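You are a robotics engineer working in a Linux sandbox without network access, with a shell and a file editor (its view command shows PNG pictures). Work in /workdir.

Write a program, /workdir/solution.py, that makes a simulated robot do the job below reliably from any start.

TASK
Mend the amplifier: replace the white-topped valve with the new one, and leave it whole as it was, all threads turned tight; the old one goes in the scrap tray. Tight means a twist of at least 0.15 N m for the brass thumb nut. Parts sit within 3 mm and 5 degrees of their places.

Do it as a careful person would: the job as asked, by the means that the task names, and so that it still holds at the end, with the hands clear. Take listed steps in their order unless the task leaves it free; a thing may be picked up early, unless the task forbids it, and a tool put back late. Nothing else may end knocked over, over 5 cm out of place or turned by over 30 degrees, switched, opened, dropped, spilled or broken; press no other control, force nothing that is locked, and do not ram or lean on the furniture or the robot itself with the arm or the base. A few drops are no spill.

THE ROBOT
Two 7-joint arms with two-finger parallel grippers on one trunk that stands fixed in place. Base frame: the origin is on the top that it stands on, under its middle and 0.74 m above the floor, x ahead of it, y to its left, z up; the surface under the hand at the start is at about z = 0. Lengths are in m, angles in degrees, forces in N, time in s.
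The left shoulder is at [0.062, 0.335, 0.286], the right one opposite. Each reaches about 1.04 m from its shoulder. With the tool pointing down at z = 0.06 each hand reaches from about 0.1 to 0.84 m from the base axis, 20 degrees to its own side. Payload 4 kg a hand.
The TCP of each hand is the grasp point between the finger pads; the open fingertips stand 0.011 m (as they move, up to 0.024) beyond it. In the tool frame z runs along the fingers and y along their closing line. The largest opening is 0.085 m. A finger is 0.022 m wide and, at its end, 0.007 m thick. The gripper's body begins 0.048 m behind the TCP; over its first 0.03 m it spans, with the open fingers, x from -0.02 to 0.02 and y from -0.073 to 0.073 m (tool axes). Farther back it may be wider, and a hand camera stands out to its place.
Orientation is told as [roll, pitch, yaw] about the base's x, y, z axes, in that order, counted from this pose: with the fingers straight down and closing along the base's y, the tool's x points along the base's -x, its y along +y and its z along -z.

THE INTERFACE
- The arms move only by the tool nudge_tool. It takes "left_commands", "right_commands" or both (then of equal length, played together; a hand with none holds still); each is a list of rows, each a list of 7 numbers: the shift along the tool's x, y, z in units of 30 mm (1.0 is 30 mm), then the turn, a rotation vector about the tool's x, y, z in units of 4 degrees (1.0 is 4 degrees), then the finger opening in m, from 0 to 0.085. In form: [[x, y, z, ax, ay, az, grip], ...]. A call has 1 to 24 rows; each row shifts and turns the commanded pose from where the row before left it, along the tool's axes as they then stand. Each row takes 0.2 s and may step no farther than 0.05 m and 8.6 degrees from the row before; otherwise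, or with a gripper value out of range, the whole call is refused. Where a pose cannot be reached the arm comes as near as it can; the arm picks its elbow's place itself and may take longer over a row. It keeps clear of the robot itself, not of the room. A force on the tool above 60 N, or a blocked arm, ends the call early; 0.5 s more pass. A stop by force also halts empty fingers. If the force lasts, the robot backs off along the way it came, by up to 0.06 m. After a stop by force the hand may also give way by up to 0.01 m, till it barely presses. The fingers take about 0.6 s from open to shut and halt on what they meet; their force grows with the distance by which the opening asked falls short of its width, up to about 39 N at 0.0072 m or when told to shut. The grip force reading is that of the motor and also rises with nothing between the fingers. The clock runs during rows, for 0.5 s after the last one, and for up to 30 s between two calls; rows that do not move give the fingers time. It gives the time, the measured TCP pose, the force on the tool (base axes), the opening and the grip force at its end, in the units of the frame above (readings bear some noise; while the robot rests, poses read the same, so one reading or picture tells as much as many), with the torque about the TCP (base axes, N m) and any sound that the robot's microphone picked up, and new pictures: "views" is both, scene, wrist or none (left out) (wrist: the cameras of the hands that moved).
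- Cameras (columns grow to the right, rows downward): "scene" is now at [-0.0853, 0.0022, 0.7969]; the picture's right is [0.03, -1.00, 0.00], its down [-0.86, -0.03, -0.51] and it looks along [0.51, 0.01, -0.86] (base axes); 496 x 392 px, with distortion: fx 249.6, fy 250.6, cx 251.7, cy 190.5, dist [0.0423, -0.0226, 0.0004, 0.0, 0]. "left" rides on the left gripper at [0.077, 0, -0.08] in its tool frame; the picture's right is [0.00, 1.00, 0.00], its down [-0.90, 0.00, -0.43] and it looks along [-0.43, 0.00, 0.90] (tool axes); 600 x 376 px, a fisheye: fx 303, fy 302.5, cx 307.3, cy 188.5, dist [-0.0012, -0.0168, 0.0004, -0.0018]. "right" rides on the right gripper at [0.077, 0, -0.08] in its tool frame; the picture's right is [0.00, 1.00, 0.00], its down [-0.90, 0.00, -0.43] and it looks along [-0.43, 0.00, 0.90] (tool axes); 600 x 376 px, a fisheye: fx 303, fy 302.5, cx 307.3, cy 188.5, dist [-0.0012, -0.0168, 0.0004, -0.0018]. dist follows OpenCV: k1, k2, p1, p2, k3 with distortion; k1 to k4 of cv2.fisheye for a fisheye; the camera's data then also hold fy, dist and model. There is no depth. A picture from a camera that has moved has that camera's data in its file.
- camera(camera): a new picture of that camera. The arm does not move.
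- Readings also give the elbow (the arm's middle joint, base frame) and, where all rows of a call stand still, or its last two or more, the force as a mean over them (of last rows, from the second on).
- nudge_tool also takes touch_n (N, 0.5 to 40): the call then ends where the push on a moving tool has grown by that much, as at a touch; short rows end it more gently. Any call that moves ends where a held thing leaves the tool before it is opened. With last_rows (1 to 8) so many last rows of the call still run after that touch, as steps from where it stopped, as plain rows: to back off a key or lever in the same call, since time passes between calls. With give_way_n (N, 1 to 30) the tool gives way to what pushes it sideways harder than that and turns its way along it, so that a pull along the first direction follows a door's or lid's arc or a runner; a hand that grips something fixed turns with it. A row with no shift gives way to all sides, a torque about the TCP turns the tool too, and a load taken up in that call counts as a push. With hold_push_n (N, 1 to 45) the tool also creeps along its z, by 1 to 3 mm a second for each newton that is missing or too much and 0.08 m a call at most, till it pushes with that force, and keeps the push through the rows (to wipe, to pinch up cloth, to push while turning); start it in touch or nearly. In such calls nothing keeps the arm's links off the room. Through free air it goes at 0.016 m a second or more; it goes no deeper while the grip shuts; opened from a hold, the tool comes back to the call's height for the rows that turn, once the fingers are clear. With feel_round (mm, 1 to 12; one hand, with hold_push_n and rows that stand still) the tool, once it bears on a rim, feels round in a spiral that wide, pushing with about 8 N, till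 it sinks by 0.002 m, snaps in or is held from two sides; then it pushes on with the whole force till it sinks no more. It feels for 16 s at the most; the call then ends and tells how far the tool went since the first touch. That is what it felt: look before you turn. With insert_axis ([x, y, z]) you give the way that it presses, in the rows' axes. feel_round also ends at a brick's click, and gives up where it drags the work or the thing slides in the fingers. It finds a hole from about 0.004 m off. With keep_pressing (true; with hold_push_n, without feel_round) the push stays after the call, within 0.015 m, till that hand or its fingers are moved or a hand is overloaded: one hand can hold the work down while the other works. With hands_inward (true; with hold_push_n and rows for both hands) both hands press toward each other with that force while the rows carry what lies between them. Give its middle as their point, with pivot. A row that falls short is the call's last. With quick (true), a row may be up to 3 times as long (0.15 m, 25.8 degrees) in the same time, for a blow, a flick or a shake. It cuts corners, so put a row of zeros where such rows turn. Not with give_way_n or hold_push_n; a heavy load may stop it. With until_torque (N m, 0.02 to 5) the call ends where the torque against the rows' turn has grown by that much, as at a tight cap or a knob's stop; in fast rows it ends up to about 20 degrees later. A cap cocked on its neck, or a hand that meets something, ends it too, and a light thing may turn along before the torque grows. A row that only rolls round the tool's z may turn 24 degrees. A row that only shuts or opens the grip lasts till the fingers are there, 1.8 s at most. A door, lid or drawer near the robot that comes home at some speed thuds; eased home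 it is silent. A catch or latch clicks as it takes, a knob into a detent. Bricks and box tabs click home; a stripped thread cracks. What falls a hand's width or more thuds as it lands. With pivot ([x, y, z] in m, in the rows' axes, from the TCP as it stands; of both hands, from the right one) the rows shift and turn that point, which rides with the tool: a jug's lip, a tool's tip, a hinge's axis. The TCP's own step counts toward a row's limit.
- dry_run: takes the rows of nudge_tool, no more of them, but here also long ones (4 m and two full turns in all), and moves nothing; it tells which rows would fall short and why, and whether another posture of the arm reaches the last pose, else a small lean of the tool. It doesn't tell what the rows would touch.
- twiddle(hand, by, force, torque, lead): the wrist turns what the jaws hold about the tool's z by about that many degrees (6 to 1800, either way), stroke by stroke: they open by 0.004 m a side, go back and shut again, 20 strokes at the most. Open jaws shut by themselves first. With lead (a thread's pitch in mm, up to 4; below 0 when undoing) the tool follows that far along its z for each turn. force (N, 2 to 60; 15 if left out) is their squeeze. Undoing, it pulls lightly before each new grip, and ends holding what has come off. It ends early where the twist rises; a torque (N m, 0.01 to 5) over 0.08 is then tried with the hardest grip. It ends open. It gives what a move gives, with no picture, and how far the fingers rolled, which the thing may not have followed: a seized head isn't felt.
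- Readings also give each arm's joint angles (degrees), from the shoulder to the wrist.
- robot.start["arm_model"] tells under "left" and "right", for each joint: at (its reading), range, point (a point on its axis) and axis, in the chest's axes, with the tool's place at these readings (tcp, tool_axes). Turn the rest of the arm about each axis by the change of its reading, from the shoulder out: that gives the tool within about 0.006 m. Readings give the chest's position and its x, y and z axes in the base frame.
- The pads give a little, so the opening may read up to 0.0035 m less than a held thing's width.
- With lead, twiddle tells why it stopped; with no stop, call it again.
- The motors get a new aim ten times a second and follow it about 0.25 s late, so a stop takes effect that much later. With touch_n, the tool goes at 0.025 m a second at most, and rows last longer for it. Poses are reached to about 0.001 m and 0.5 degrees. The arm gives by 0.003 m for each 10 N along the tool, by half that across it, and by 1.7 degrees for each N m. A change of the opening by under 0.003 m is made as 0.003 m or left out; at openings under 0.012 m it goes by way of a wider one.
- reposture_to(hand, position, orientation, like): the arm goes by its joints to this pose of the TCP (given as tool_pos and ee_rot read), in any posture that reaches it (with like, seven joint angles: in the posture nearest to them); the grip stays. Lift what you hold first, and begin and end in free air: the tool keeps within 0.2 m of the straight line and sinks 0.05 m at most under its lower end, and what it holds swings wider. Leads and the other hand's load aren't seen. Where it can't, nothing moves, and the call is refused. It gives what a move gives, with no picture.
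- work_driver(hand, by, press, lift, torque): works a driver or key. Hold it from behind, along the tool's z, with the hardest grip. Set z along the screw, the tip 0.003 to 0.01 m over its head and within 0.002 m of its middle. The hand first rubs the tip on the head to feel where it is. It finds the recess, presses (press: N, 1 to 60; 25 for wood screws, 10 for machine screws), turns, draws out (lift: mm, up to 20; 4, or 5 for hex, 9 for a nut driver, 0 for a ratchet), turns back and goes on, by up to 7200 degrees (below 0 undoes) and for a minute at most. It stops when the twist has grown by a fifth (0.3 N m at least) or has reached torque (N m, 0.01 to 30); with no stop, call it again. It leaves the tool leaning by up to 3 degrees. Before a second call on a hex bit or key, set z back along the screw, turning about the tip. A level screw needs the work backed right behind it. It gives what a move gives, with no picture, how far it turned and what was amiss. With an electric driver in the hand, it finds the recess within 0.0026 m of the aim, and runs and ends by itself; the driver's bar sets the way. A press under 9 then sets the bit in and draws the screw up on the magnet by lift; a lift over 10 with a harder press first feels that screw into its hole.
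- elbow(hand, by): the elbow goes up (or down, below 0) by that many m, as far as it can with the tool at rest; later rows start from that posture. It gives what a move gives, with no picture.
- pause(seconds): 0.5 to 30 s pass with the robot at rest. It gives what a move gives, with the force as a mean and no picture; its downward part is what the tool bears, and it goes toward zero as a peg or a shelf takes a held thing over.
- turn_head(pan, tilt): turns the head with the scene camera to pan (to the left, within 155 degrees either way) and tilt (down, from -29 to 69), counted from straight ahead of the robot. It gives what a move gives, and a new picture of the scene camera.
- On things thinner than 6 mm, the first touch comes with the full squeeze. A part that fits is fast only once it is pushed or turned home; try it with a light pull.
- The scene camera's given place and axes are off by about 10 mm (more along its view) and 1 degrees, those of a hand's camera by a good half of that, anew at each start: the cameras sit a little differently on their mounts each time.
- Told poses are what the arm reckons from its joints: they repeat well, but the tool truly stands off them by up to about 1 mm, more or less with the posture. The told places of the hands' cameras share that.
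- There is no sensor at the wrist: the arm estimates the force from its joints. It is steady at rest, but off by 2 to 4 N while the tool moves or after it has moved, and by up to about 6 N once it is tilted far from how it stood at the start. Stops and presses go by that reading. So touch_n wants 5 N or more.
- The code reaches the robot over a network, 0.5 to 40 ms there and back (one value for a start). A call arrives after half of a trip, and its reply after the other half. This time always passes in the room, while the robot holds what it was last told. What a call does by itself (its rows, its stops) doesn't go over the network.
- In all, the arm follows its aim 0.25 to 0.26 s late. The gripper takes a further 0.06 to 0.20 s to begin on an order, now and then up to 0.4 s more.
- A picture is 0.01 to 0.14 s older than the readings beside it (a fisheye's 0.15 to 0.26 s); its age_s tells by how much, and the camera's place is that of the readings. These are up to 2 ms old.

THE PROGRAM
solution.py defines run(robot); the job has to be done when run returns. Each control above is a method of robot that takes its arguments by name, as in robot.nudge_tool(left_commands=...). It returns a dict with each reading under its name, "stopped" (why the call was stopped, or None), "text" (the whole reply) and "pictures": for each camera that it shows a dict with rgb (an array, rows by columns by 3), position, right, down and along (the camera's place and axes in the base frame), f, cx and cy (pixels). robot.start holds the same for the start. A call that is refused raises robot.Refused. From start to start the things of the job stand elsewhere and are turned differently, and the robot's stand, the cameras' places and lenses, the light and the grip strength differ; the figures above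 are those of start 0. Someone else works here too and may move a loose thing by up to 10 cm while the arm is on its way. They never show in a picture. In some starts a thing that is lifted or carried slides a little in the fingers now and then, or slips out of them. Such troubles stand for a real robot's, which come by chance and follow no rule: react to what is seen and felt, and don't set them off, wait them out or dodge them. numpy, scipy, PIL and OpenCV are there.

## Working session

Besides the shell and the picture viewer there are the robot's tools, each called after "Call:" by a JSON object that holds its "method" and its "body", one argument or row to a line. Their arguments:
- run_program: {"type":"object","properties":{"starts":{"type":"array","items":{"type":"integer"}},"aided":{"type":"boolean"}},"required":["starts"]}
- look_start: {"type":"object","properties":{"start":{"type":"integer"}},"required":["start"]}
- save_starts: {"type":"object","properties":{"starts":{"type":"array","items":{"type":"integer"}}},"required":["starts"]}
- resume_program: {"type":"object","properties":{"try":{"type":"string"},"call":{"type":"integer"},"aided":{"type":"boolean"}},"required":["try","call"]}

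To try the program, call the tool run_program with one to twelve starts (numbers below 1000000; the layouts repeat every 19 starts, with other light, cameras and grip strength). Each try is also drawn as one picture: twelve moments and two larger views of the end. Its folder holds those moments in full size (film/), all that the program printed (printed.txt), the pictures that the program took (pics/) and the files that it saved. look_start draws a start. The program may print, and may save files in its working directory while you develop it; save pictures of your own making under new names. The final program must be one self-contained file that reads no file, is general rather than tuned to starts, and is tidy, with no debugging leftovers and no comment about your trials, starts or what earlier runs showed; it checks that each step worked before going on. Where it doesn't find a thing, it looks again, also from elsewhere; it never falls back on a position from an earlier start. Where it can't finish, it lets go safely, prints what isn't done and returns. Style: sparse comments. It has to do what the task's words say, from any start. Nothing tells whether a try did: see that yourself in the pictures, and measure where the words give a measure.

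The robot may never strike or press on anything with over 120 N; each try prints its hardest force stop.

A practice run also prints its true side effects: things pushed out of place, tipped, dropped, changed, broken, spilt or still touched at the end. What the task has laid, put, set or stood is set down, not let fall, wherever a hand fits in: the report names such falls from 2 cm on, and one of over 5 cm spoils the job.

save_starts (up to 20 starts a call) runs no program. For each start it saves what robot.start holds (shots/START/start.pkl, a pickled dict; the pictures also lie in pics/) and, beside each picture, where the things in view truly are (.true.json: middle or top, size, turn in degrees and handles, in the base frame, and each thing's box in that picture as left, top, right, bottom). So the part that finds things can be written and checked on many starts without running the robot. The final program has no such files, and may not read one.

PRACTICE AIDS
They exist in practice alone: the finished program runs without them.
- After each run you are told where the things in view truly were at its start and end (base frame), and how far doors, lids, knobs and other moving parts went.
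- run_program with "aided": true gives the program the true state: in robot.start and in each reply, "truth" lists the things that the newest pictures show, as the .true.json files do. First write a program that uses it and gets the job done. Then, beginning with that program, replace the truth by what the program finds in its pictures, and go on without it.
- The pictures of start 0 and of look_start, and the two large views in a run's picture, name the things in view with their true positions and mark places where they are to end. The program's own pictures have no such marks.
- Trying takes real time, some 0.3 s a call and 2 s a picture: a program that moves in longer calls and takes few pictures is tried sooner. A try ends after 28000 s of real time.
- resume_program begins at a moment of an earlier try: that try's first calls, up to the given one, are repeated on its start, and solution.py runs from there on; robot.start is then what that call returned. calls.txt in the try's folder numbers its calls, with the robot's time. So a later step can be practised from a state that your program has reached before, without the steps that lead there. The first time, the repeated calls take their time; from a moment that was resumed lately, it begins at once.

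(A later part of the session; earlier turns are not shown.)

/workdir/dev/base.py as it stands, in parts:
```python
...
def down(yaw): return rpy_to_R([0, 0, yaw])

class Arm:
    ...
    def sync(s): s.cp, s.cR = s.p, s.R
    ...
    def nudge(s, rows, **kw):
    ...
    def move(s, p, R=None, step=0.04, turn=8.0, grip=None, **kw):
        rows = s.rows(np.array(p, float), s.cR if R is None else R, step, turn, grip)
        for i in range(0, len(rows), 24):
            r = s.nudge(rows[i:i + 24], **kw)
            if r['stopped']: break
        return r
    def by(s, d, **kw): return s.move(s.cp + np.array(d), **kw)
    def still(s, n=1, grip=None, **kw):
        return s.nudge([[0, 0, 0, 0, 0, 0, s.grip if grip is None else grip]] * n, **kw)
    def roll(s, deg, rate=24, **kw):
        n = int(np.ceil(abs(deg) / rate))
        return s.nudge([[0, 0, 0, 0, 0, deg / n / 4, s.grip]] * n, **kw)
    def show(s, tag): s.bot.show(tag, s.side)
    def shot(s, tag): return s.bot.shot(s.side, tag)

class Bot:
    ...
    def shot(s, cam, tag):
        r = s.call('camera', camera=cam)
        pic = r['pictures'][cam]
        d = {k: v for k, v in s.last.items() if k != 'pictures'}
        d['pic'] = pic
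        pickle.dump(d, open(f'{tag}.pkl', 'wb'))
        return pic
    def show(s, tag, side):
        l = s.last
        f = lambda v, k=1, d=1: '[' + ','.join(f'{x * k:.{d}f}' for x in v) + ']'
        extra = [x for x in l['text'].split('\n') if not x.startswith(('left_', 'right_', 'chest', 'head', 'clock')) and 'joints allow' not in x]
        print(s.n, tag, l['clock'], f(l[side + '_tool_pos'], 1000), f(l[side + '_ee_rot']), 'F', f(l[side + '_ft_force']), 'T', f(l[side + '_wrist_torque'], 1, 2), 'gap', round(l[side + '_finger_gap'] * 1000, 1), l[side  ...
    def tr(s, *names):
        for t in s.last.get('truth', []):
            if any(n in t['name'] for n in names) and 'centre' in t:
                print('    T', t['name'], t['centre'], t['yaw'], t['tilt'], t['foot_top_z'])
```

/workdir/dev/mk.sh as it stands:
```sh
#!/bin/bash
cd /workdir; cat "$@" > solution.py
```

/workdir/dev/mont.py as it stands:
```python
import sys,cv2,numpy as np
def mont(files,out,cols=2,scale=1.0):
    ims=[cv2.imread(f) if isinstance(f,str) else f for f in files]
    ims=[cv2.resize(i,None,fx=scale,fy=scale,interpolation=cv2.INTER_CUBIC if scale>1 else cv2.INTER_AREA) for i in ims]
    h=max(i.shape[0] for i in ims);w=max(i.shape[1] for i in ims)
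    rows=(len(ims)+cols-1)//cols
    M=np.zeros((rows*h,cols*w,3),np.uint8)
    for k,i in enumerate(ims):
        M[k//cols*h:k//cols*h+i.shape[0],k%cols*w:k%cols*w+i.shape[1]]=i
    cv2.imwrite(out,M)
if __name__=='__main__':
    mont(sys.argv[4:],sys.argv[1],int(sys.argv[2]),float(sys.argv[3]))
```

Call:
{"method": "resume_program", "body": {
  "try": "runs/005_start0",
  "call": 76,
  "aided": true
}}

```text
start 0: the program ran to its end; ended at 165 s after 45 calls; force stops 0; side effects: amp valve worn is still touched; picture: runs/006_start0/film.png
truly, at the start (base frame, m): black valve cage middle [0.321, -0.01, 0.105], turned -90.0 degrees; valve middle [0.321, 0.024, 0.097], turned -90.0 degrees; valve middle [0.323, -0.225, 0.025], turned 68.0 degrees; brass thumb nut middle [0.321, -0.01, 0.152], turned -90.0 degrees; white-topped valve middle [0.321, -0.044, 0.097], turned -90.0 degrees; scrap tray top [0.285, 0.195, 0.013], turned -90.0 degrees; valve amplifier middle [0.349, -0.01, 0.084], turned -90.0 degrees; scrap tray middle [0.285, 0.195, 0.021], turned -90.0 degrees; blue parts board middle [0.345, -0.01, 0.013], turned -90.0 degrees; amplifier leaflet middle [0.6, -0.034, 0.133], turned -88.0 degrees
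truly, at the end (base frame, m): black valve cage middle [0.401, 0.196, 0.049], turned -90.0 degrees; valve middle [0.321, 0.024, 0.097], turned -90.0 degrees; valve middle [0.32, -0.225, 0.024], turned 147.0 degrees; brass thumb nut middle [0.412, -0.202, 0.016], turned 150.0 degrees; white-topped valve middle [0.32, -0.044, 0.197], turned -90.0 degrees; scrap tray top [0.285, 0.195, 0.013], turned -90.0 degrees; valve amplifier middle [0.349, -0.01, 0.084], turned -90.0 degrees; blue parts board middle [0.345, -0.01, 0.013], turned -90.0 degrees; amplifier leaflet middle [0.6, -0.034, 0.133], turned -88.0 degrees; scrap tray middle [0.285, 0.195, 0.021], turned -90.0 degrees
.24,0.27] gap 50.0 38.6 q7 5.9 
16 lift 132.3 [321.6,-9.9,166.5] [0.0,-0.3,-90.0] F [1.1,0.2,-3.6] T [-0.21,0.08,0.21] gap 50.0 38.7 q7 7.7 
17 lift 134.7 [321.2,-9.6,256.5] [0.0,-0.3,-90.0] F [-0.9,0.0,-3.0] T [0.05,-0.08,-0.09] gap 50.0 38.3 q7 13.7 
    T black valve cage [0.321, -0.01, 0.215] -90.0 0 [0.175, 0.255]
19 over 137.2 [401.8,195.6,255.7] [0.0,0.0,-90.0] F [-0.3,-1.0,-1.3] T [0.12,0.06,0.20] gap 50.0 38.8 q7 17.6 
20 low 139.3 [401.2,195.4,98.8] [0.0,-0.1,-90.0] F [0.1,-0.6,-1.1] T [0.12,-0.07,0.03] gap 50.0 38.4 q7 10.9 
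21 touch 141.6 [401.6,195.9,89.7] [0.0,-0.2,-90.0] F [-0.6,-0.9,0.4] T [0.21,-0.02,0.23] gap 50.0 38.6 q7 10.9 stopped in row 9 (right hand): the force on the tool changed by as much as was asked; the commanded pose now lies on the row's line, as far along as the tool got
    T black valve cage [0.401, 0.196, 0.049] -90.0 0 [0.009, 0.089]
30 valve down 154.1 [320.8,-44.4,121.3] [0.2,-0.2,-90.0] F [0.4,-0.1,0.3] T [0.10,0.00,0.19] gap 44.4 0.1 q7 8.1 
32 valve grip 155.8 [320.8,-44.6,121.4] [0.2,-0.2,-90.0] F [0.5,-0.1,0.5] T [0.12,0.00,0.24] gap 28.7 38.7 q7 8.2 
33 pull 156.6 [320.8,-44.6,121.4] [0.2,-0.1,-90.0] F [1.0,1.0,-5.6] T [0.13,-0.03,0.22] gap 28.7 38.7 q7 8.2 
34 pull 157.3 [320.8,-44.6,125.7] [0.2,-0.1,-90.0] F [-0.1,-1.0,-2.2] T [0.15,-0.02,0.04] gap 28.7 38.9 q7 8.6 heard: pop
35 pull 158.0 [320.9,-44.2,127.2] [0.2,-0.1,-90.0] F [0.0,-0.8,-2.7] T [0.19,-0.06,-0.03] gap 28.7 38.7 q7 8.8 
36 pull 158.8 [320.9,-44.4,129.3] [0.2,-0.2,-90.0] F [0.4,-1.0,-2.8] T [0.14,0.11,0.11] gap 28.7 38.8 q7 9.0 
37 pull 159.5 [321.1,-44.4,131.2] [0.2,-0.2,-90.0] F [0.4,-0.2,-2.5] T [-0.03,0.16,0.09] gap 28.7 38.8 q7 9.2 
38 pull 160.2 [320.9,-44.6,133.3] [0.2,-0.1,-90.0] F [0.5,-0.7,-2.5] T [0.07,0.23,0.05] gap 28.7 38.9 q7 8.4 
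39 pull 161.0 [320.5,-43.7,135.6] [0.2,-0.2,-90.0] F [0.9,-0.4,-2.2] T [0.05,0.28,0.03] gap 28.7 38.8 q7 8.5 
40 pull 161.7 [320.6,-43.9,137.5] [0.2,-0.2,-90.0] F [1.2,-0.2,-2.6] T [0.02,0.28,0.01] gap 28.7 38.9 q7 8.7 
41 pull 162.5 [320.6,-43.8,139.5] [0.2,-0.2,-90.0] F [1.2,0.0,-3.2] T [-0.08,0.23,0.01] gap 28.7 38.9 q7 8.9 
42 pull 163.2 [320.7,-44.0,141.7] [0.2,-0.2,-90.0] F [0.8,0.0,-3.2] T [0.02,0.18,-0.05] gap 28.7 39.1 q7 9.2 
    T white-topped valve [0.32, -0.044, 0.117] -90.0 0 [0.076, 0.159]
    T valve amplifier [0.349, -0.01, 0.084] -90.0 0 [0.009, 0.159]
    T amplifier leaflet [0.6, -0.034, 0.133] -88.0 0 [0.0, 0.265]
    T white-topped valve [0.32, -0.044, 0.197] -90.0 0 [0.155, 0.239]
```

```bash
cd /workdir; head -14 runs/006_start0/printed.txt | cut -c1-200; cat > dev/view.py <<'E'
import sys,pickle,cv2,numpy as np
sys.path.insert(0,'/workdir/dev')
from mont import mont
def load(run,tag): return pickle.load(open(f'/workdir/runs/{run}/{tag}.pkl','rb'))
def img(run,tag,rot=True):
    im=load(run,tag)['pic']['rgb'][:,:,::-1].copy()
    if rot: im=cv2.rotate(im,cv2.ROTATE_180)
    cv2.putText(im,tag,(5,im.shape[0]-8),0,0.5,(255,255,0),1)
    return im
if __name__=='__main__':
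    run,cols,scale=sys.argv[1],int(sys.argv[2]),float(sys.argv[3])
    mont([img(run,t) for t in sys.argv[4:]],'/workdir/v/a.png',cols,scale)
E
python3 dev/view.py 006_start0 3 1 nut_up nut_set cage0 cage1 cage2 cage3 open0 open1 out
```

```text
1 up 113.2 [321.0,-10.6,195.0] [0.0,-0.1,-0.1] F [0.6,0.4,-2.9] T [-0.17,0.21,0.18] gap 24.8 39.0 q7 83.7 
    T brass thumb nut [0.322, -0.011, 0.205] 150.0 0 [0.198, 0.212]
5 low 117.4 [411.0,-200.7,45.7] [0.1,-0.2,0.0] F [0.8,-0.1,-0.3] T [-0.06,0.21,-0.04] gap 24.8 39.4 q7 93.7 
6 touch 119.5 [411.8,-200.9,35.4] [0.1,-0.1,0.0] F [-0.4,-0.3,0.6] T [0.01,0.03,0.08] gap 24.8 39.0 q7 93.1 stopped in row 8 (right hand): the force on the tool changed by as much as was asked; the co
    T brass thumb nut [0.412, -0.202, 0.016] 150.0 0 [0.009, 0.022]
13 cage down 129.0 [321.5,-9.5,145.7] [-0.1,-0.3,-90.0] F [0.4,0.0,0.8] T [-0.28,0.09,0.34] gap 66.0 0.0 q7 6.0 
15 cage grip 130.8 [321.3,-9.5,145.7] [0.0,-0.3,-90.0] F [0.3,0.1,3.3] T [-0.59,0.24,0.27] gap 50.0 38.6 q7 5.9 
16 lift 132.3 [321.6,-9.9,166.5] [0.0,-0.3,-90.0] F [1.1,0.2,-3.6] T [-0.21,0.08,0.21] gap 50.0 38.7 q7 7.7 
17 lift 134.7 [321.2,-9.6,256.5] [0.0,-0.3,-90.0] F [-0.9,0.0,-3.0] T [0.05,-0.08,-0.09] gap 50.0 38.3 q7 13.7 
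    T black valve cage [0.321, -0.01, 0.215] -90.0 0 [0.175, 0.255]
19 over 137.2 [401.8,195.6,255.7] [0.0,0.0,-90.0] F [-0.3,-1.0,-1.3] T [0.12,0.06,0.20] gap 50.0 38.8 q7 17.6 
20 low 139.3 [401.2,195.4,98.8] [0.0,-0.1,-90.0] F [0.1,-0.6,-1.1] T [0.12,-0.07,0.03] gap 50.0 38.4 q7 10.9 
21 touch 141.6 [401.6,195.9,89.7] [0.0,-0.2,-90.0] F [-0.6,-0.9,0.4] T [0.21,-0.02,0.23] gap 50.0 38.6 q7 10.9 stopped in row 9 (right hand): the force on the tool changed by as much as was asked; the
    T black valve cage [0.401, 0.196, 0.049] -90.0 0 [0.009, 0.089]
```

View /workdir/v/a.png

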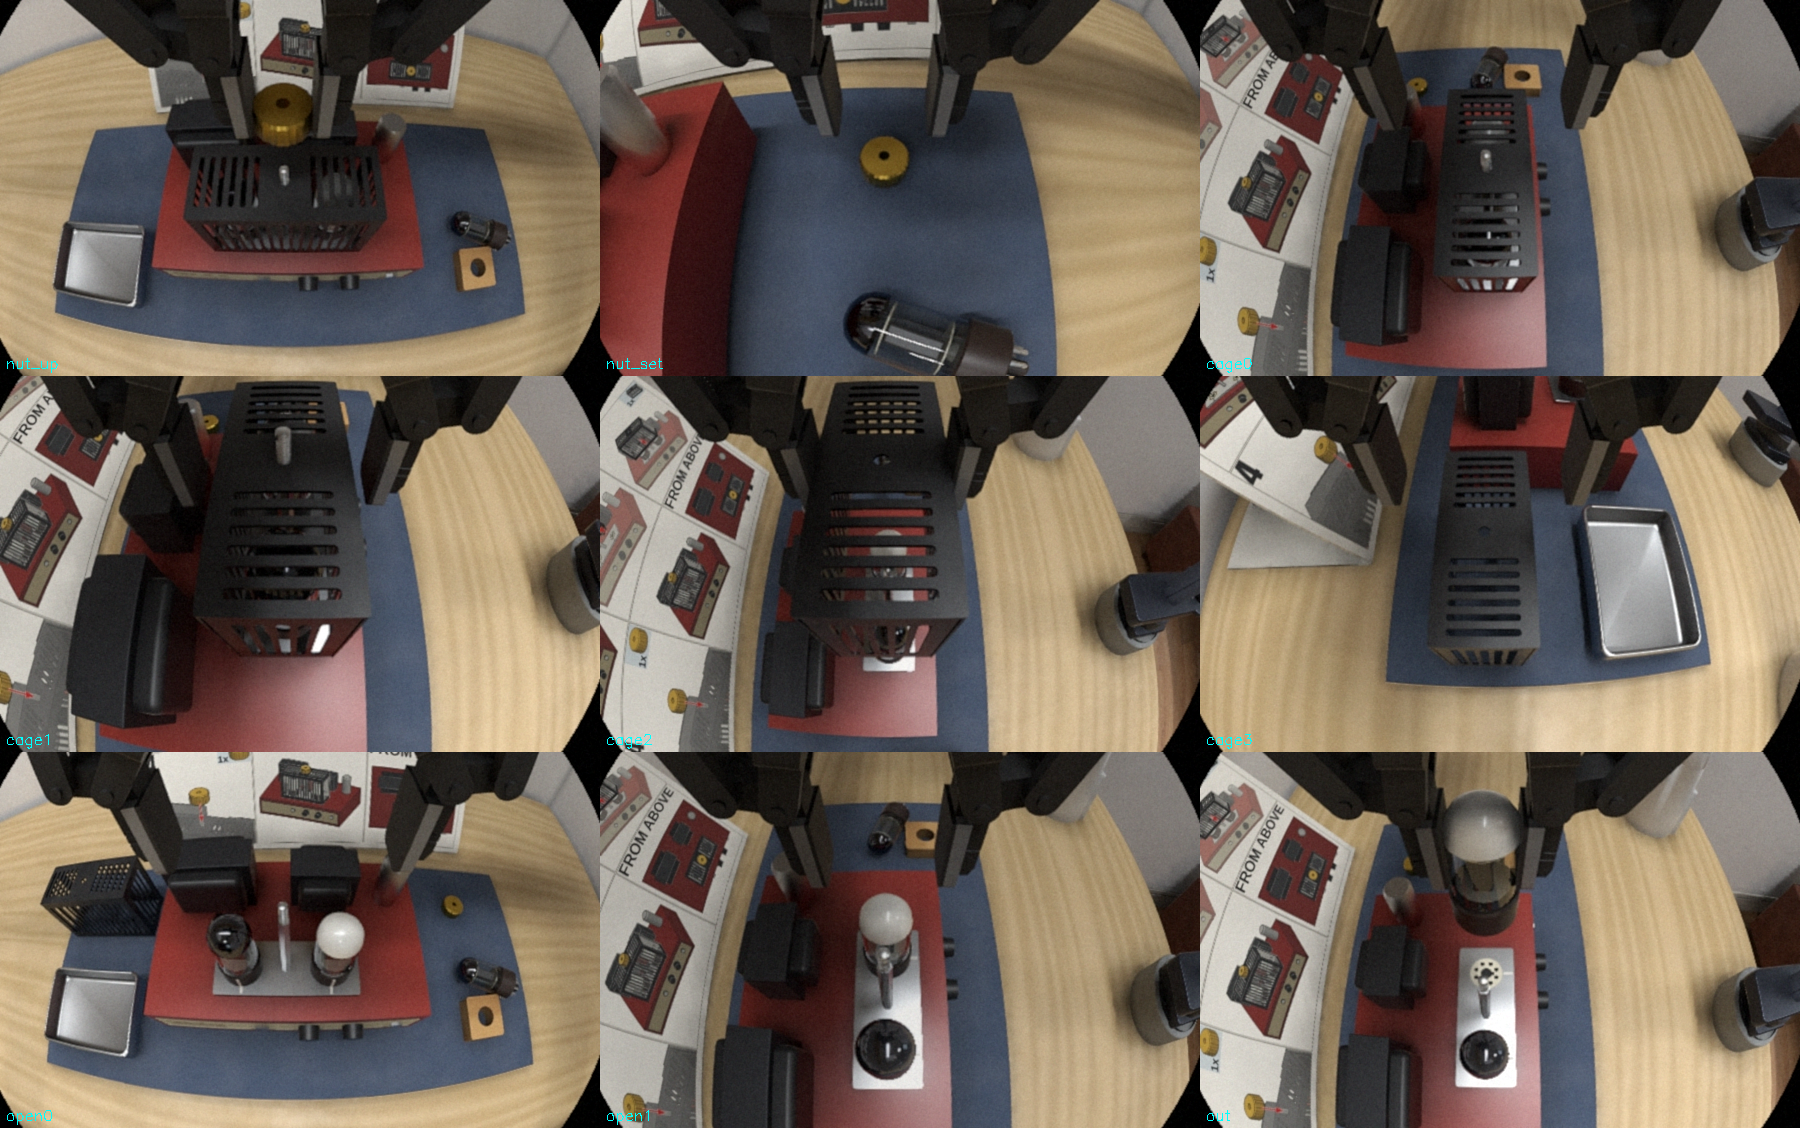

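```bash
cd /workdir; python3 - <<'E'
import sys; sys.path.insert(0,'dev')
from view import *
a=img('006_start0','open0')[130:270,190:390]
b=img('006_start0','out')[160:300,190:390]
c=img('002_start0','v1')[120:260,190:390]
d=img('002_start0','v2')[100:240,190:390]
g=lambda x:(255*(x/255.)**0.7).astype(np.uint8)
mont([g(a),g(b),g(c),g(d)],'v/a.png',2,4)
E
```

```text
(no output)
```

View /workdir/v/a.png

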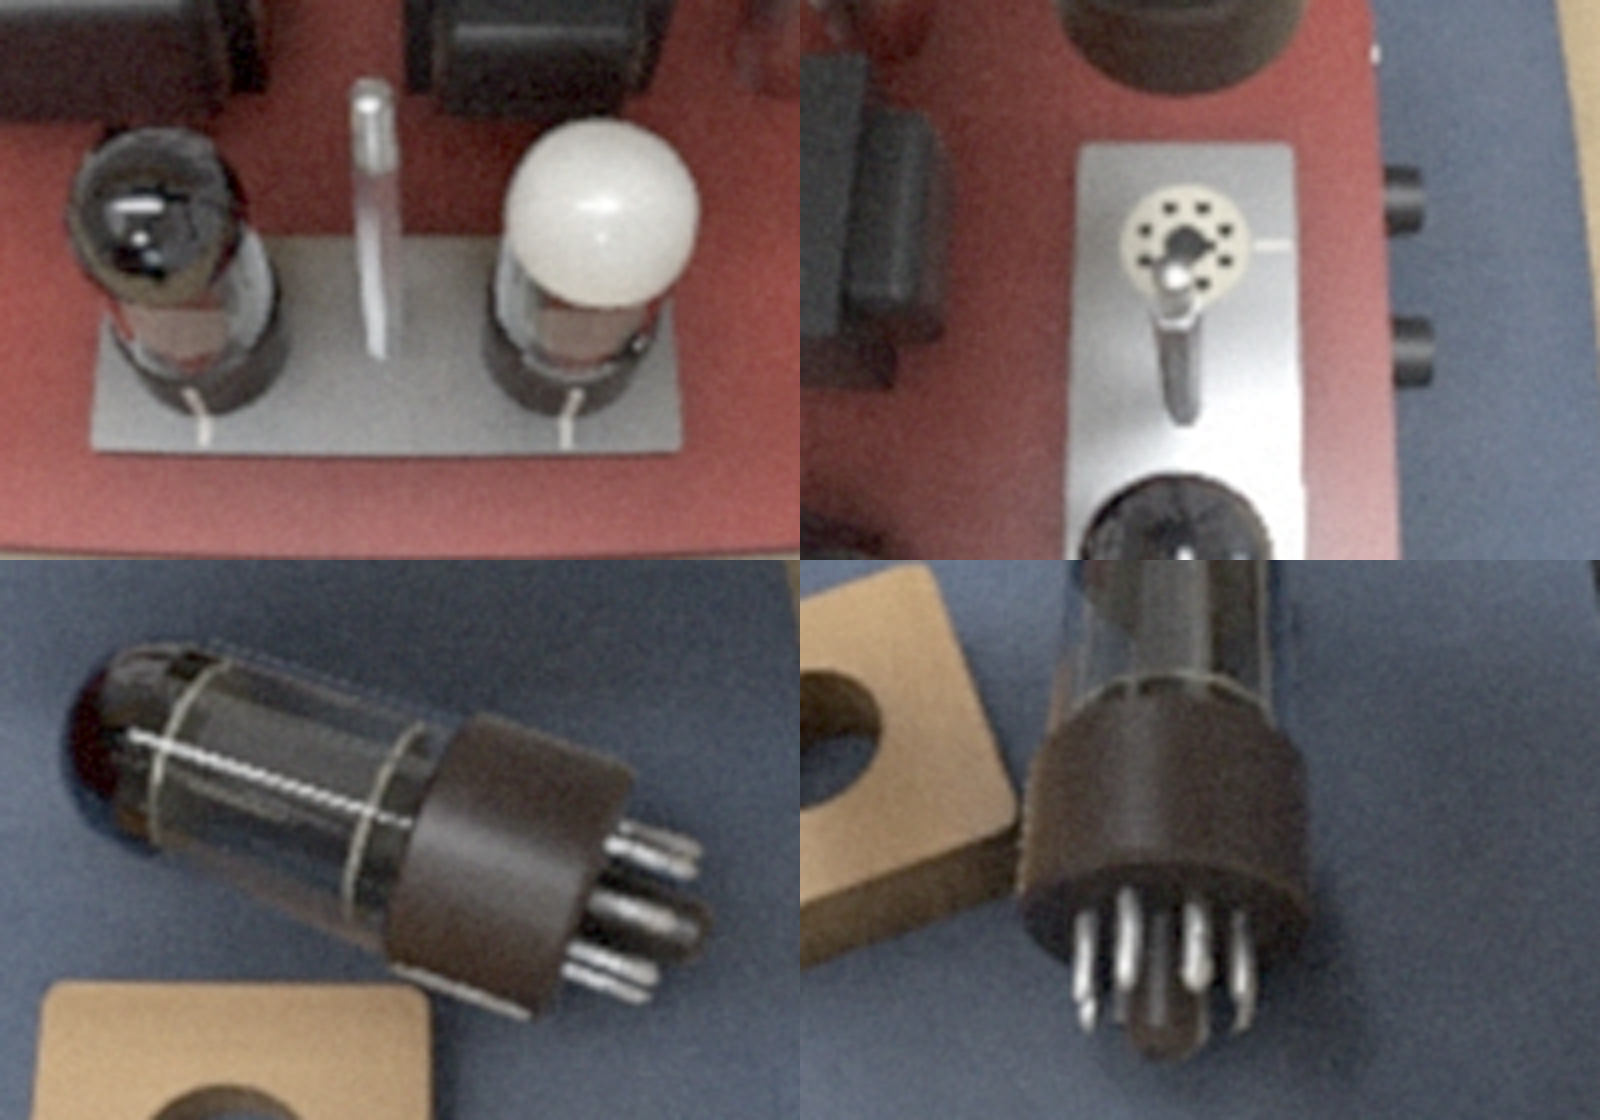

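```bash
cd /workdir; cat > dev/e6.py <<'E'
def run(robot):
    b = Bot(robot); a = b.Rt
    s = np.array([0.3209, -0.0443, 0.1214])
    a.move(s + [0, 0, 0.022], down(-90)); a.show('above'); a.shot('a0'); b.tr('white')
    for dx, dy, dyaw in [(0, 0, 0), (0, 0, 5), (0, 0, 10), (0, 0, 20), (0,0,45), (1, 0, 0), (0, 1, 0), (-2, 0, 0), (0, -2, 0), (3, 0, 0)]:
        p = s + [dx / 1000, dy / 1000, 0]
        a.move(p + [0, 0, 0.019], down(-90 + dyaw))
        a.move(p + [0, 0, -0.002], step=0.0015, touch_n=7); a.show(f'{dx},{dy},{dyaw}')
        a.by([0, 0, -0.002]); a.show('   more')
        a.move(p + [0, 0, 0.019], step=0.004); a.show('   up')
    a.shot('a1'); b.tr('white')
    p = s + [0.0025, -0.002, 0]
    a.move(p + [0, 0, 0.017], down(-90))
    a.still(2, hold_push_n=15, feel_round=5); a.show('feel')
    a.shot('a2'); b.tr('white')
    a.still(5, hold_push_n=25); a.show('push')
    a.shot('a3'); b.tr('white')
E
dev/mk.sh dev/base.py dev/e6.py
```

```text
(no output)
```

Call:
{"method": "resume_program", "body": {
  "try": "runs/006_start0",
  "call": 121,
  "aided": true
}}

```text
start 0: the program ran to its end; ended at 235 s after 48 calls; force stops 0; side effects: amp valve worn is still touched; picture: runs/007_start0/film.png
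truly, at the start (base frame, m): black valve cage middle [0.321, -0.01, 0.105], turned -90.0 degrees; valve middle [0.321, 0.024, 0.097], turned -90.0 degrees; valve middle [0.323, -0.225, 0.025], turned 68.0 degrees; brass thumb nut middle [0.321, -0.01, 0.152], turned -90.0 degrees; white-topped valve middle [0.321, -0.044, 0.097], turned -90.0 degrees; scrap tray top [0.285, 0.195, 0.013], turned -90.0 degrees; valve amplifier middle [0.349, -0.01, 0.084], turned -90.0 degrees; scrap tray middle [0.285, 0.195, 0.021], turned -90.0 degrees; blue parts board middle [0.345, -0.01, 0.013], turned -90.0 degrees; amplifier leaflet middle [0.6, -0.034, 0.133], turned -88.0 degrees
truly, at the end (base frame, m): black valve cage middle [0.401, 0.196, 0.049], turned -90.0 degrees; valve middle [0.321, 0.024, 0.097], turned -90.0 degrees; valve middle [0.321, -0.225, 0.024], turned 147.0 degrees; brass thumb nut middle [0.412, -0.201, 0.016], turned 150.0 degrees; white-topped valve middle [0.321, -0.044, 0.097], turned -90.0 degrees; scrap tray top [0.285, 0.195, 0.013], turned -90.0 degrees; valve amplifier middle [0.349, -0.01, 0.084], turned -90.0 degrees; blue parts board middle [0.345, -0.01, 0.013], turned -90.0 degrees; scrap tray middle [0.285, 0.195, 0.021], turned -90.0 degrees; amplifier leaflet middle [0.6, -0.034, 0.133], turned -88.0 degrees
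e on the tool changed by as much as was asked; the commanded pose now lies on the row's line, as far along as the tool got
29    more 210.0 [321.0,-43.6,122.2] [0.0,-0.4,-89.8] F [-0.3,-3.0,5.2] T [-0.05,-0.01,0.04] gap 28.7 39.2 q7 10.7 
30    up 211.7 [321.9,-42.2,141.0] [0.1,0.0,-90.2] F [0.2,0.0,-2.3] T [-0.20,0.15,0.08] gap 28.7 39.0 q7 12.3 
32 -2,0,0 216.1 [320.1,-44.2,122.6] [0.4,0.2,-90.3] F [0.1,-0.6,2.0] T [0.07,-0.20,0.14] gap 28.7 38.4 q7 10.2 stopped in row 15 (right hand): the force on the tool changed by as much as was asked; the commanded pose now lies on the row's line, as far along as the tool got
33    more 216.8 [320.3,-43.9,122.4] [0.1,0.0,-90.4] F [1.2,-3.3,5.9] T [0.03,-0.27,0.15] gap 28.7 39.0 q7 10.4 
34    up 218.3 [318.5,-43.3,140.0] [-0.1,0.1,-90.3] F [-0.5,0.2,-2.0] T [-0.13,-0.13,0.11] gap 28.7 38.7 q7 12.4 
36 0,-2,0 222.6 [320.5,-44.9,122.4] [-0.1,0.2,-89.8] F [0.9,0.7,2.5] T [0.09,0.05,0.22] gap 28.7 38.8 q7 11.5 stopped in row 15 (right hand): the force on the tool changed by as much as was asked; the commanded pose now lies on the row's line, as far along as the tool got
37    more 223.3 [320.5,-45.0,122.3] [-0.1,0.3,-89.7] F [0.2,1.1,6.3] T [0.11,0.09,0.23] gap 28.7 39.1 q7 11.6 
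38    up 225.1 [320.7,-46.5,139.8] [-0.1,0.1,-89.8] F [1.1,-0.7,-2.8] T [-0.11,0.25,0.06] gap 28.7 39.0 q7 13.4 
40 3,0,0 227.7 [323.8,-44.4,135.0] [-0.2,-0.2,-90.1] F [0.4,0.2,0.1] T [-0.09,0.22,0.00] gap 28.7 39.3 q7 12.8 stopped in row 7 (right hand): the force on the tool changed by as much as was asked; the commanded pose now lies on the row's line, as far along as the tool got
41    more 228.4 [323.9,-44.3,135.0] [-0.1,-0.3,-90.2] F [-0.2,-0.6,4.6] T [-0.14,0.21,0.01] gap 28.7 39.0 q7 12.7 
42    up 229.4 [324.2,-44.9,140.7] [-0.1,-0.2,-90.2] F [0.0,-0.1,-1.6] T [-0.03,-0.03,0.01] gap 28.7 38.7 q7 13.4 
    T white-topped valve [0.324, -0.045, 0.116] -90.0 0 [0.075, 0.158]
45 feel 233.5 [322.3,-44.9,122.7] [-1.3,-0.1,-89.9] F [-0.9,-0.5,2.0] T [0.07,-0.09,0.17] gap 28.7 38.8 q7 13.1 the right tool went since the first touch: [-0.0011, 0.0017, -0.0124] | stopped in row 2 (right hand): it sank and bears again, or is held from two sides; the commanded pose is now the measured one
    T white-topped valve [0.322, -0.044, 0.098] -90.0 1 [0.056, 0.14]
47 push 235.1 [321.3,-44.5,121.1] [-1.1,-0.2,-89.9] F [-4.7,-4.4,23.4] T [-0.16,0.24,0.08] gap 28.7 38.9 q7 12.7 heard: snap
    T white-topped valve [0.321, -0.044, 0.097] -90.0 0 [0.055, 0.138]
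```

```bash
cd /workdir; cat runs/007_start0/printed.txt | sed 's/stopped in row.*asked;.*got/TOUCH/' | cut -c1-300
```

```text
1 above 166.4 [321.1,-44.1,142.5] [-0.1,0.2,-90.0] F [0.3,-0.2,0.2] T [-0.13,0.16,-0.02] gap 28.7 39.0 q7 10.5 
    T white-topped valve [0.321, -0.044, 0.118] -90.0 0 [0.077, 0.16]
4 0,0,0 170.8 [321.1,-44.3,122.5] [0.0,0.1,-90.0] F [-0.2,-0.9,1.5] T [-0.18,0.08,0.11] gap 28.7 38.8 q7 8.7 TOUCH
5    more 171.6 [321.1,-44.3,122.4] [0.0,0.1,-90.0] F [-0.8,-1.5,5.8] T [-0.21,0.10,0.12] gap 28.7 38.4 q7 8.6 
6    up 173.1 [321.1,-43.8,140.5] [-0.1,0.2,-90.1] F [-1.1,0.2,-1.8] T [-0.20,-0.15,0.03] gap 28.7 39.2 q7 10.5 
8 0,0,5 177.4 [321.0,-44.2,122.5] [0.0,-0.3,-85.0] F [1.2,-0.4,1.2] T [-0.08,0.18,0.16] gap 28.7 38.6 q7 12.7 TOUCH
9    more 178.2 [321.1,-44.1,122.4] [0.0,-0.3,-85.0] F [0.7,-1.2,5.9] T [-0.13,0.20,0.14] gap 28.7 38.5 q7 12.7 
10    up 179.7 [321.6,-43.6,141.0] [0.0,-0.2,-85.0] F [0.0,-0.6,-2.1] T [0.08,0.08,0.11] gap 28.7 38.8 q7 14.6 
12 0,0,10 183.9 [321.1,-44.8,122.6] [0.1,0.3,-80.0] F [-0.3,-1.1,1.7] T [0.02,-0.03,0.24] gap 28.7 38.9 q7 17.1 TOUCH
13    more 184.7 [321.1,-44.5,122.5] [0.1,0.1,-80.1] F [-0.8,-3.5,6.6] T [-0.06,0.02,0.26] gap 28.7 38.5 q7 17.1 
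14    up 186.2 [321.8,-43.4,141.2] [0.2,0.5,-80.1] F [0.1,0.5,-1.6] T [-0.23,0.05,0.10] gap 28.7 38.8 q7 19.1 
16 0,0,20 189.5 [321.1,-44.0,131.4] [0.1,-0.1,-70.1] F [0.3,-0.1,1.1] T [-0.13,-0.13,0.19] gap 28.7 39.0 q7 26.1 TOUCH
17    more 190.2 [321.1,-44.0,131.4] [0.1,-0.2,-70.1] F [-0.3,-0.6,5.6] T [-0.18,-0.10,0.20] gap 28.7 38.7 q7 26.1 
18    up 191.4 [320.8,-43.9,141.0] [0.1,0.0,-70.1] F [1.4,-0.2,-2.2] T [-0.21,0.13,0.15] gap 28.7 38.7 q7 27.0 
20 0,0,45 195.2 [321.0,-44.1,132.1] [0.0,0.1,-45.1] F [0.5,0.5,1.5] T [-0.24,0.08,0.26] gap 28.7 39.0 q7 46.8 TOUCH
21    more 195.9 [321.0,-44.1,132.0] [0.0,0.1,-45.1] F [0.0,-0.1,6.2] T [-0.30,0.13,0.25] gap 28.7 38.6 q7 46.9 
22    up 197.1 [321.1,-44.5,140.2] [0.0,0.1,-45.2] F [0.3,1.2,-2.8] T [-0.17,0.16,0.22] gap 28.7 38.4 q7 47.7 
24 1,0,0 202.4 [321.3,-44.2,122.4] [0.0,-0.1,-89.8] F [-1.4,0.0,1.7] T [-0.28,-0.11,0.07] gap 28.7 39.0 q7 10.7 TOUCH
25    more 203.1 [321.5,-44.2,122.3] [-0.2,-0.1,-89.7] F [-3.3,-0.8,6.8] T [-0.32,-0.01,0.06] gap 28.7 39.4 q7 10.9 
26    up 204.8 [322.7,-44.5,140.3] [0.1,-0.1,-89.8] F [0.5,1.0,-1.7] T [-0.24,-0.03,0.06] gap 28.7 38.7 q7 12.7 
28 0,1,0 209.2 [320.9,-43.7,122.3] [0.0,-0.2,-89.8] F [0.1,-1.3,0.5] T [0.00,-0.05,0.05] gap 28.7 38.8 q7 10.8 TOUCH
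29    more 210.0 [321.0,-43.6,122.2] [0.0,-0.4,-89.8] F [-0.3,-3.0,5.2] T [-0.05,-0.01,0.04] gap 28.7 39.2 q7 10.7 
30    up 211.7 [321.9,-42.2,141.0] [0.1,0.0,-90.2] F [0.2,0.0,-2.3] T [-0.20,0.15,0.08] gap 28.7 39.0 q7 12.3 
32 -2,0,0 216.1 [320.1,-44.2,122.6] [0.4,0.2,-90.3] F [0.1,-0.6,2.0] T [0.07,-0.20,0.14] gap 28.7 38.4 q7 10.2 TOUCH
33    more 216.8 [320.3,-43.9,122.4] [0.1,0.0,-90.4] F [1.2,-3.3,5.9] T [0.03,-0.27,0.15] gap 28.7 39.0 q7 10.4 
34    up 218.3 [318.5,-43.3,140.0] [-0.1,0.1,-90.3] F [-0.5,0.2,-2.0] T [-0.13,-0.13,0.11] gap 28.7 38.7 q7 12.4 
36 0,-2,0 222.6 [320.5,-44.9,122.4] [-0.1,0.2,-89.8] F [0.9,0.7,2.5] T [0.09,0.05,0.22] gap 28.7 38.8 q7 11.5 TOUCH
37    more 223.3 [320.5,-45.0,122.3] [-0.1,0.3,-89.7] F [0.2,1.1,6.3] T [0.11,0.09,0.23] gap 28.7 39.1 q7 11.6 
38    up 225.1 [320.7,-46.5,139.8] [-0.1,0.1,-89.8] F [1.1,-0.7,-2.8] T [-0.11,0.25,0.06] gap 28.7 39.0 q7 13.4 
40 3,0,0 227.7 [323.8,-44.4,135.0] [-0.2,-0.2,-90.1] F [0.4,0.2,0.1] T [-0.09,0.22,0.00] gap 28.7 39.3 q7 12.8 TOUCH
41    more 228.4 [323.9,-44.3,135.0] [-0.1,-0.3,-90.2] F [-0.2,-0.6,4.6] T [-0.14,0.21,0.01] gap 28.7 39.0 q7 12.7 
42    up 229.4 [324.2,-44.9,140.7] [-0.1,-0.2,-90.2] F [0.0,-0.1,-1.6] T [-0.03,-0.03,0.01] gap 28.7 38.7 q7 13.4 
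    T white-topped valve [0.324, -0.045, 0.116] -90.0 0 [0.075, 0.158]
45 feel 233.5 [322.3,-44.9,122.7] [-1.3,-0.1,-89.9] F [-0.9,-0.5,2.0] T [0.07,-0.09,0.17] gap 28.7 38.8 q7 13.1 the right tool went since the first touch: [-0.0011, 0.0017, -0.0124] | stopped in row 2 (right hand): it sank and bears again, or is held from two sides; the commanded pose is now the mea
    T white-topped valve [0.322, -0.044, 0.098] -90.0 1 [0.056, 0.14]
47 push 235.1 [321.3,-44.5,121.1] [-1.1,-0.2,-89.9] F [-4.7,-4.4,23.4] T [-0.16,0.24,0.08] gap 28.7 38.9 q7 12.7 heard: snap
    T white-topped valve [0.321, -0.044, 0.097] -90.0 0 [0.055, 0.138]
```

```bash
cd /workdir; cat > dev/e7.py <<'E'
def run(robot):
    b = Bot(robot); a = b.Rt
    n = np.array([0.321, -0.010, 0.152])
    a.by([0,0,0.001]); a.still(1, grip=0.044); a.by([0, 0, 0.09]);
    c = np.array([0.401, 0.196, 0])
    a.move(c + [0, 0, 0.21], down(-90), grip=0.07)
    a.move(c + [0, 0, 0.0905]); a.still(1, grip=0.0); a.show('grip')
    a.move(c + [0, 0, 0.255]); a.move([n[0], n[1], 0.255]); a.shot('c0'); b.tr('cage')
    s = np.array([n[0], n[1], 0.1465])
    a.move(s + [0, 0, 0.02], step=0.01, touch_n=7); a.show('in')
    for dx, dy, dyaw in [(0, 0, 0), (0, 0, 3), (0, 0, 6), (1.5, 0, 0), (0, 1.5, 0), (-2.5, 0, 0), (0, -2.5, 0)]:
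        p = s + [dx / 1000, dy / 1000, 0]
        a.move(p + [0, 0, 0.019], down(-90 + dyaw))
        a.move(p + [0, 0, -0.004], step=0.002, touch_n=7); a.show(f'{dx},{dy},{dyaw}')
        a.shot('t'); b.tr('cage')
        a.move(p + [0, 0, 0.019], step=0.004)
    a.move(s + [0, 0.003, 0.019], down(-90))
    a.still(2, hold_push_n=10, feel_round=5); a.show('feel')
    a.still(3, hold_push_n=8); a.show('push')
    a.still(1, grip=0.066); a.by([0, 0, 0.08]); a.shot('c1'); b.tr('cage')
    m = np.array([0.412, -0.2015, 0])
    a.move(m + [0, 0, 0.22], down(0), grip=0.04); a.move(m + [0, 0, 0.0355]); a.still(1, grip=0.0); a.show('grip')
    a.move(m + [0, 0, 0.21]); a.move([n[0], n[1], 0.21]); a.shot('n0'); b.tr('nut')
    s = np.array([n[0], n[1], 0.1765])
    for dx, dy in [(0, 0), (1.5, 0), (0, 1.5), (-2.5, 0), (0, -2.5), (0, 0)]:
        p = s + [dx / 1000, dy / 1000, 0]
        a.move(p + [0, 0, 0.013])
        a.move(p + [0, 0, -0.004], step=0.0015, touch_n=6); a.show(f'{dx},{dy}')
        a.shot('t'); b.tr('nut')
        if (dx, dy) != (0, 0): a.move(p + [0, 0, 0.013], step=0.004)
E
dev/mk.sh dev/base.py dev/e7.py
```

```text
(no output)
```

Call:
{"method": "resume_program", "body": {
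  "try": "runs/007_start0",
  "call": 169,
  "aided": true
}}

```text
start 0: the program ran to its end; ended at 328 s after 72 calls; force stops 0; side effects: cage nut is still touched; picture: runs/008_start0/film.png
truly, at the start (base frame, m): black valve cage middle [0.321, -0.01, 0.105], turned -90.0 degrees; valve middle [0.321, 0.024, 0.097], turned -90.0 degrees; valve middle [0.323, -0.225, 0.025], turned 68.0 degrees; brass thumb nut middle [0.321, -0.01, 0.152], turned -90.0 degrees; white-topped valve middle [0.321, -0.044, 0.097], turned -90.0 degrees; scrap tray top [0.285, 0.195, 0.013], turned -90.0 degrees; valve amplifier middle [0.349, -0.01, 0.084], turned -90.0 degrees; scrap tray middle [0.285, 0.195, 0.021], turned -90.0 degrees; blue parts board middle [0.345, -0.01, 0.013], turned -90.0 degrees; amplifier leaflet middle [0.6, -0.034, 0.133], turned -88.0 degrees
truly, at the end (base frame, m): black valve cage middle [0.319, -0.012, 0.105], turned -89.0 degrees; valve middle [0.319, 0.022, 0.097], turned -89.0 degrees; valve middle [0.321, -0.224, 0.024], turned 147.0 degrees; brass thumb nut middle [0.322, -0.011, 0.166], turned 150.0 degrees; white-topped valve middle [0.32, -0.046, 0.097], turned -89.0 degrees; scrap tray top [0.285, 0.195, 0.013], turned -90.0 degrees; valve amplifier middle [0.347, -0.011, 0.084], turned -89.0 degrees; blue parts board middle [0.345, -0.01, 0.013], turned -90.0 degrees; scrap tray middle [0.285, 0.195, 0.021], turned -90.0 degrees; amplifier leaflet middle [0.6, -0.034, 0.133], turned -88.0 degrees
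 2 (right hand): it sank and bears again, or is held from two sides; the commanded pose is now the measured one
41 push 296.2 [320.8,-9.3,137.9] [0.0,0.3,-90.2] F [-0.9,0.4,7.1] T [-0.46,0.02,0.18] gap 50.0 39.2 q7 11.7 
    T black valve cage [0.321, -0.01, 0.105] -90.0 0 [0.065, 0.145]
47 grip 304.3 [411.4,-202.5,32.8] [-0.1,0.1,0.2] F [-0.1,0.4,3.0] T [-0.06,0.16,0.13] gap 24.8 39.0 q7 101.5 
    T brass thumb nut [0.321, -0.011, 0.189] 150.0 0 [0.182, 0.196]
52 0,0 311.1 [319.6,-9.7,173.9] [0.0,0.4,0.2] F [0.4,2.6,0.3] T [-0.23,0.09,0.27] gap 24.8 38.6 q7 91.3 stopped in row 11 (right hand): the force on the tool changed by as much as was asked; the commanded pose now lies on the row's line, as far along as the tool got
    T brass thumb nut [0.321, -0.01, 0.156] 150.0 0 [0.15, 0.163]
55 1.5,0 313.8 [323.5,-10.9,184.8] [-0.1,0.1,0.0] F [-0.5,-0.3,1.0] T [-0.36,0.16,0.29] gap 24.8 39.2 q7 92.4 stopped in row 6 (right hand): the force on the tool changed by as much as was asked; the commanded pose now lies on the row's line, as far along as the tool got
    T brass thumb nut [0.325, -0.012, 0.166] 150.0 0 [0.159, 0.172]
59 0,1.5 317.1 [320.7,-8.7,184.8] [-0.1,0.1,0.0] F [0.1,-1.0,1.0] T [-0.03,0.25,0.13] gap 24.8 38.9 q7 91.9 stopped in row 5 (right hand): the force on the tool changed by as much as was asked; the commanded pose now lies on the row's line, as far along as the tool got
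    T brass thumb nut [0.322, -0.009, 0.166] 150.0 0 [0.159, 0.172]
63 -2.5,0 320.8 [318.2,-10.4,183.7] [-0.1,0.1,0.0] F [-0.5,-0.2,0.5] T [-0.25,0.09,0.13] gap 24.8 38.7 q7 91.7 stopped in row 7 (right hand): the force on the tool changed by as much as was asked; the commanded pose now lies on the row's line, as far along as the tool got
    T brass thumb nut [0.319, -0.011, 0.165] 150.0 0 [0.158, 0.171]
67 0,-2.5 324.4 [321.6,-12.2,184.9] [-0.1,0.1,0.0] F [-0.5,-0.2,1.1] T [-0.29,-0.05,0.19] gap 24.8 38.1 q7 92.3 stopped in row 7 (right hand): the force on the tool changed by as much as was asked; the commanded pose now lies on the row's line, as far along as the tool got
    T brass thumb nut [0.323, -0.013, 0.166] 150.0 0 [0.159, 0.172]
71 0,0 327.7 [320.6,-10.3,184.7] [-0.1,0.1,0.0] F [-0.4,-0.6,0.5] T [-0.01,-0.03,0.28] gap 24.8 39.3 q7 92.2 stopped in row 5 (right hand): the force on the tool changed by as much as was asked; the commanded pose now lies on the row's line, as far along as the tool got
    T brass thumb nut [0.322, -0.011, 0.166] 150.0 0 [0.159, 0.172]
```

```bash
cd /workdir; cat runs/008_start0/printed.txt | sed 's/stopped in row.*asked;.*got/TOUCH/' | cut -c1-300 | head -20; tail -1 runs/008_start0/calls.txt
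```

```text
6 grip 244.8 [401.6,195.6,81.6] [0.0,0.2,-90.1] F [-0.8,-1.6,0.2] T [-0.06,-0.11,0.03] gap 50.0 38.9 q7 13.2 
    T black valve cage [0.322, -0.012, 0.213] -90.0 0 [0.173, 0.253]
10 in 252.2 [321.8,-11.2,156.5] [0.0,0.2,-90.0] F [-0.3,-0.7,-0.1] T [0.21,-0.03,0.21] gap 50.0 39.0 q7 12.7 
12 0,0,0 255.9 [321.6,-9.7,138.0] [0.0,0.3,-90.0] F [0.6,0.0,1.6] T [-0.11,0.17,0.13] gap 50.0 38.2 q7 11.2 TOUCH
    T black valve cage [0.321, -0.01, 0.105] -90.0 0 [0.065, 0.145]
16 0,0,3 261.6 [321.4,-10.6,142.3] [0.1,0.2,-86.9] F [0.2,0.3,-1.4] T [-0.09,0.13,0.20] gap 50.0 39.1 q7 14.3 
    T black valve cage [0.321, -0.011, 0.11] -87.0 0 [0.069, 0.15]
20 0,0,6 267.1 [321.1,-10.5,142.4] [0.1,0.0,-84.0] F [0.3,1.0,-1.0] T [-0.10,0.14,0.22] gap 50.0 38.9 q7 16.7 
    T black valve cage [0.321, -0.011, 0.109] -84.0 0 [0.069, 0.15]
24 1.5,0,0 272.6 [321.6,-10.3,142.3] [0.0,-0.1,-89.9] F [-3.1,0.0,-0.5] T [-0.05,-0.03,0.16] gap 50.0 38.6 q7 12.2 
    T black valve cage [0.321, -0.011, 0.109] -90.0 0 [0.069, 0.15]
28 0,1.5,0 278.0 [321.1,-9.4,142.6] [0.0,-0.1,-89.9] F [0.7,0.4,-0.2] T [-0.16,0.21,0.00] gap 50.0 39.0 q7 11.6 
    T black valve cage [0.321, -0.01, 0.11] -90.0 0 [0.069, 0.15]
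32 -2.5,0,0 283.1 [320.2,-10.5,151.4] [0.0,-0.1,-89.9] F [1.8,1.3,-2.4] T [-0.09,-0.02,0.21] gap 50.0 39.1 q7 12.4 TOUCH
    T black valve cage [0.32, -0.011, 0.119] -90.0 0 [0.078, 0.159]
36 0,-2.5,0 287.6 [319.8,-12.9,153.4] [0.0,0.0,-89.9] F [-1.0,-0.5,1.0] T [-0.10,-0.10,0.12] gap 50.0 38.9 q7 12.8 TOUCH
    T black valve cage [0.32, -0.013, 0.121] -90.0 0 [0.08, 0.161]
40 feel 295.0 [320.7,-9.7,137.9] [0.0,0.3,-90.2] F [-0.3,1.1,1.5] T [-0.35,0.01,0.11] gap 50.0 39.1 q7 11.6 the right tool went since the first touch: [-0.0003, -0.0032, -0.0155] | stopped in row 2 (right hand): it sank and bears again, or is held from two sides; the commanded pose is now the measur
41 push 296.2 [320.8,-9.3,137.9] [0.0,0.3,-90.2] F [-0.9,0.4,7.1] T [-0.46,0.02,0.18] gap 50.0 39.2 q7 11.7 
    T black valve cage [0.321, -0.01, 0.105] -90.0 0 [0.065, 0.145]
241 327.7 s camera
```

```bash
cd /workdir; python3 - <<'E'
s=open('dev/base.py').read()
s=s.replace("""    def by(s, d, **kw)""","""    def go(s, p, R=None, **kw):
        R = s.cR if R is None else R
        r = s.move(p, R, **kw)
        if not r['stopped'] and (np.linalg.norm(s.p - s.cp) > 0.0015 or Rot.from_matrix(s.R.T @ s.cR).magnitude() > 0.014):
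            print('   resync', np.round((s.p - s.cp) * 1000, 1), np.round(np.degrees(Rot.from_matrix(s.R.T @ s.cR).magnitude()), 1))
            s.sync(); r = s.move(p, R)
        return r
    def by(s, d, **kw)""")
open('dev/base.py','w').write(s)
E
cat > dev/e8.py <<'E'
def run(robot):
    b = Bot(robot); a = b.Rt
    a.by([0, 0, 0.004]); a.sync()
    a.go([0.3195, -0.011, 0.188], down(0)); a.show('above')
    a.still(2, hold_push_n=6, feel_round=4); a.show('feel'); a.shot('t'); b.tr('nut')
    a.still(2); a.show('still')
    for k in range(9):
        z0 = a.p[2]
        if k == 0:
            a.roll(300, hold_push_n=4); a.show('first')
        elif k < 7:
            a.nudge([[0, 0, 0.0007 / 13 / 0.03, 0, 0, 300 / 13 / 4, 0.0]] * 13); a.show(f'turn{k}')
        else:
            for j in range(15):
                a.roll(10); a.show('fine'); a.shot('t'); b.tr('nut')
            break
        a.shot('t'); b.tr('nut', 'valve ampl')
        a.still(1, grip=0.036)
        a.roll(-300); a.show('back')
        a.still(1, grip=0.0)
E
dev/mk.sh dev/base.py dev/e8.py
```

```text
(no output)
```

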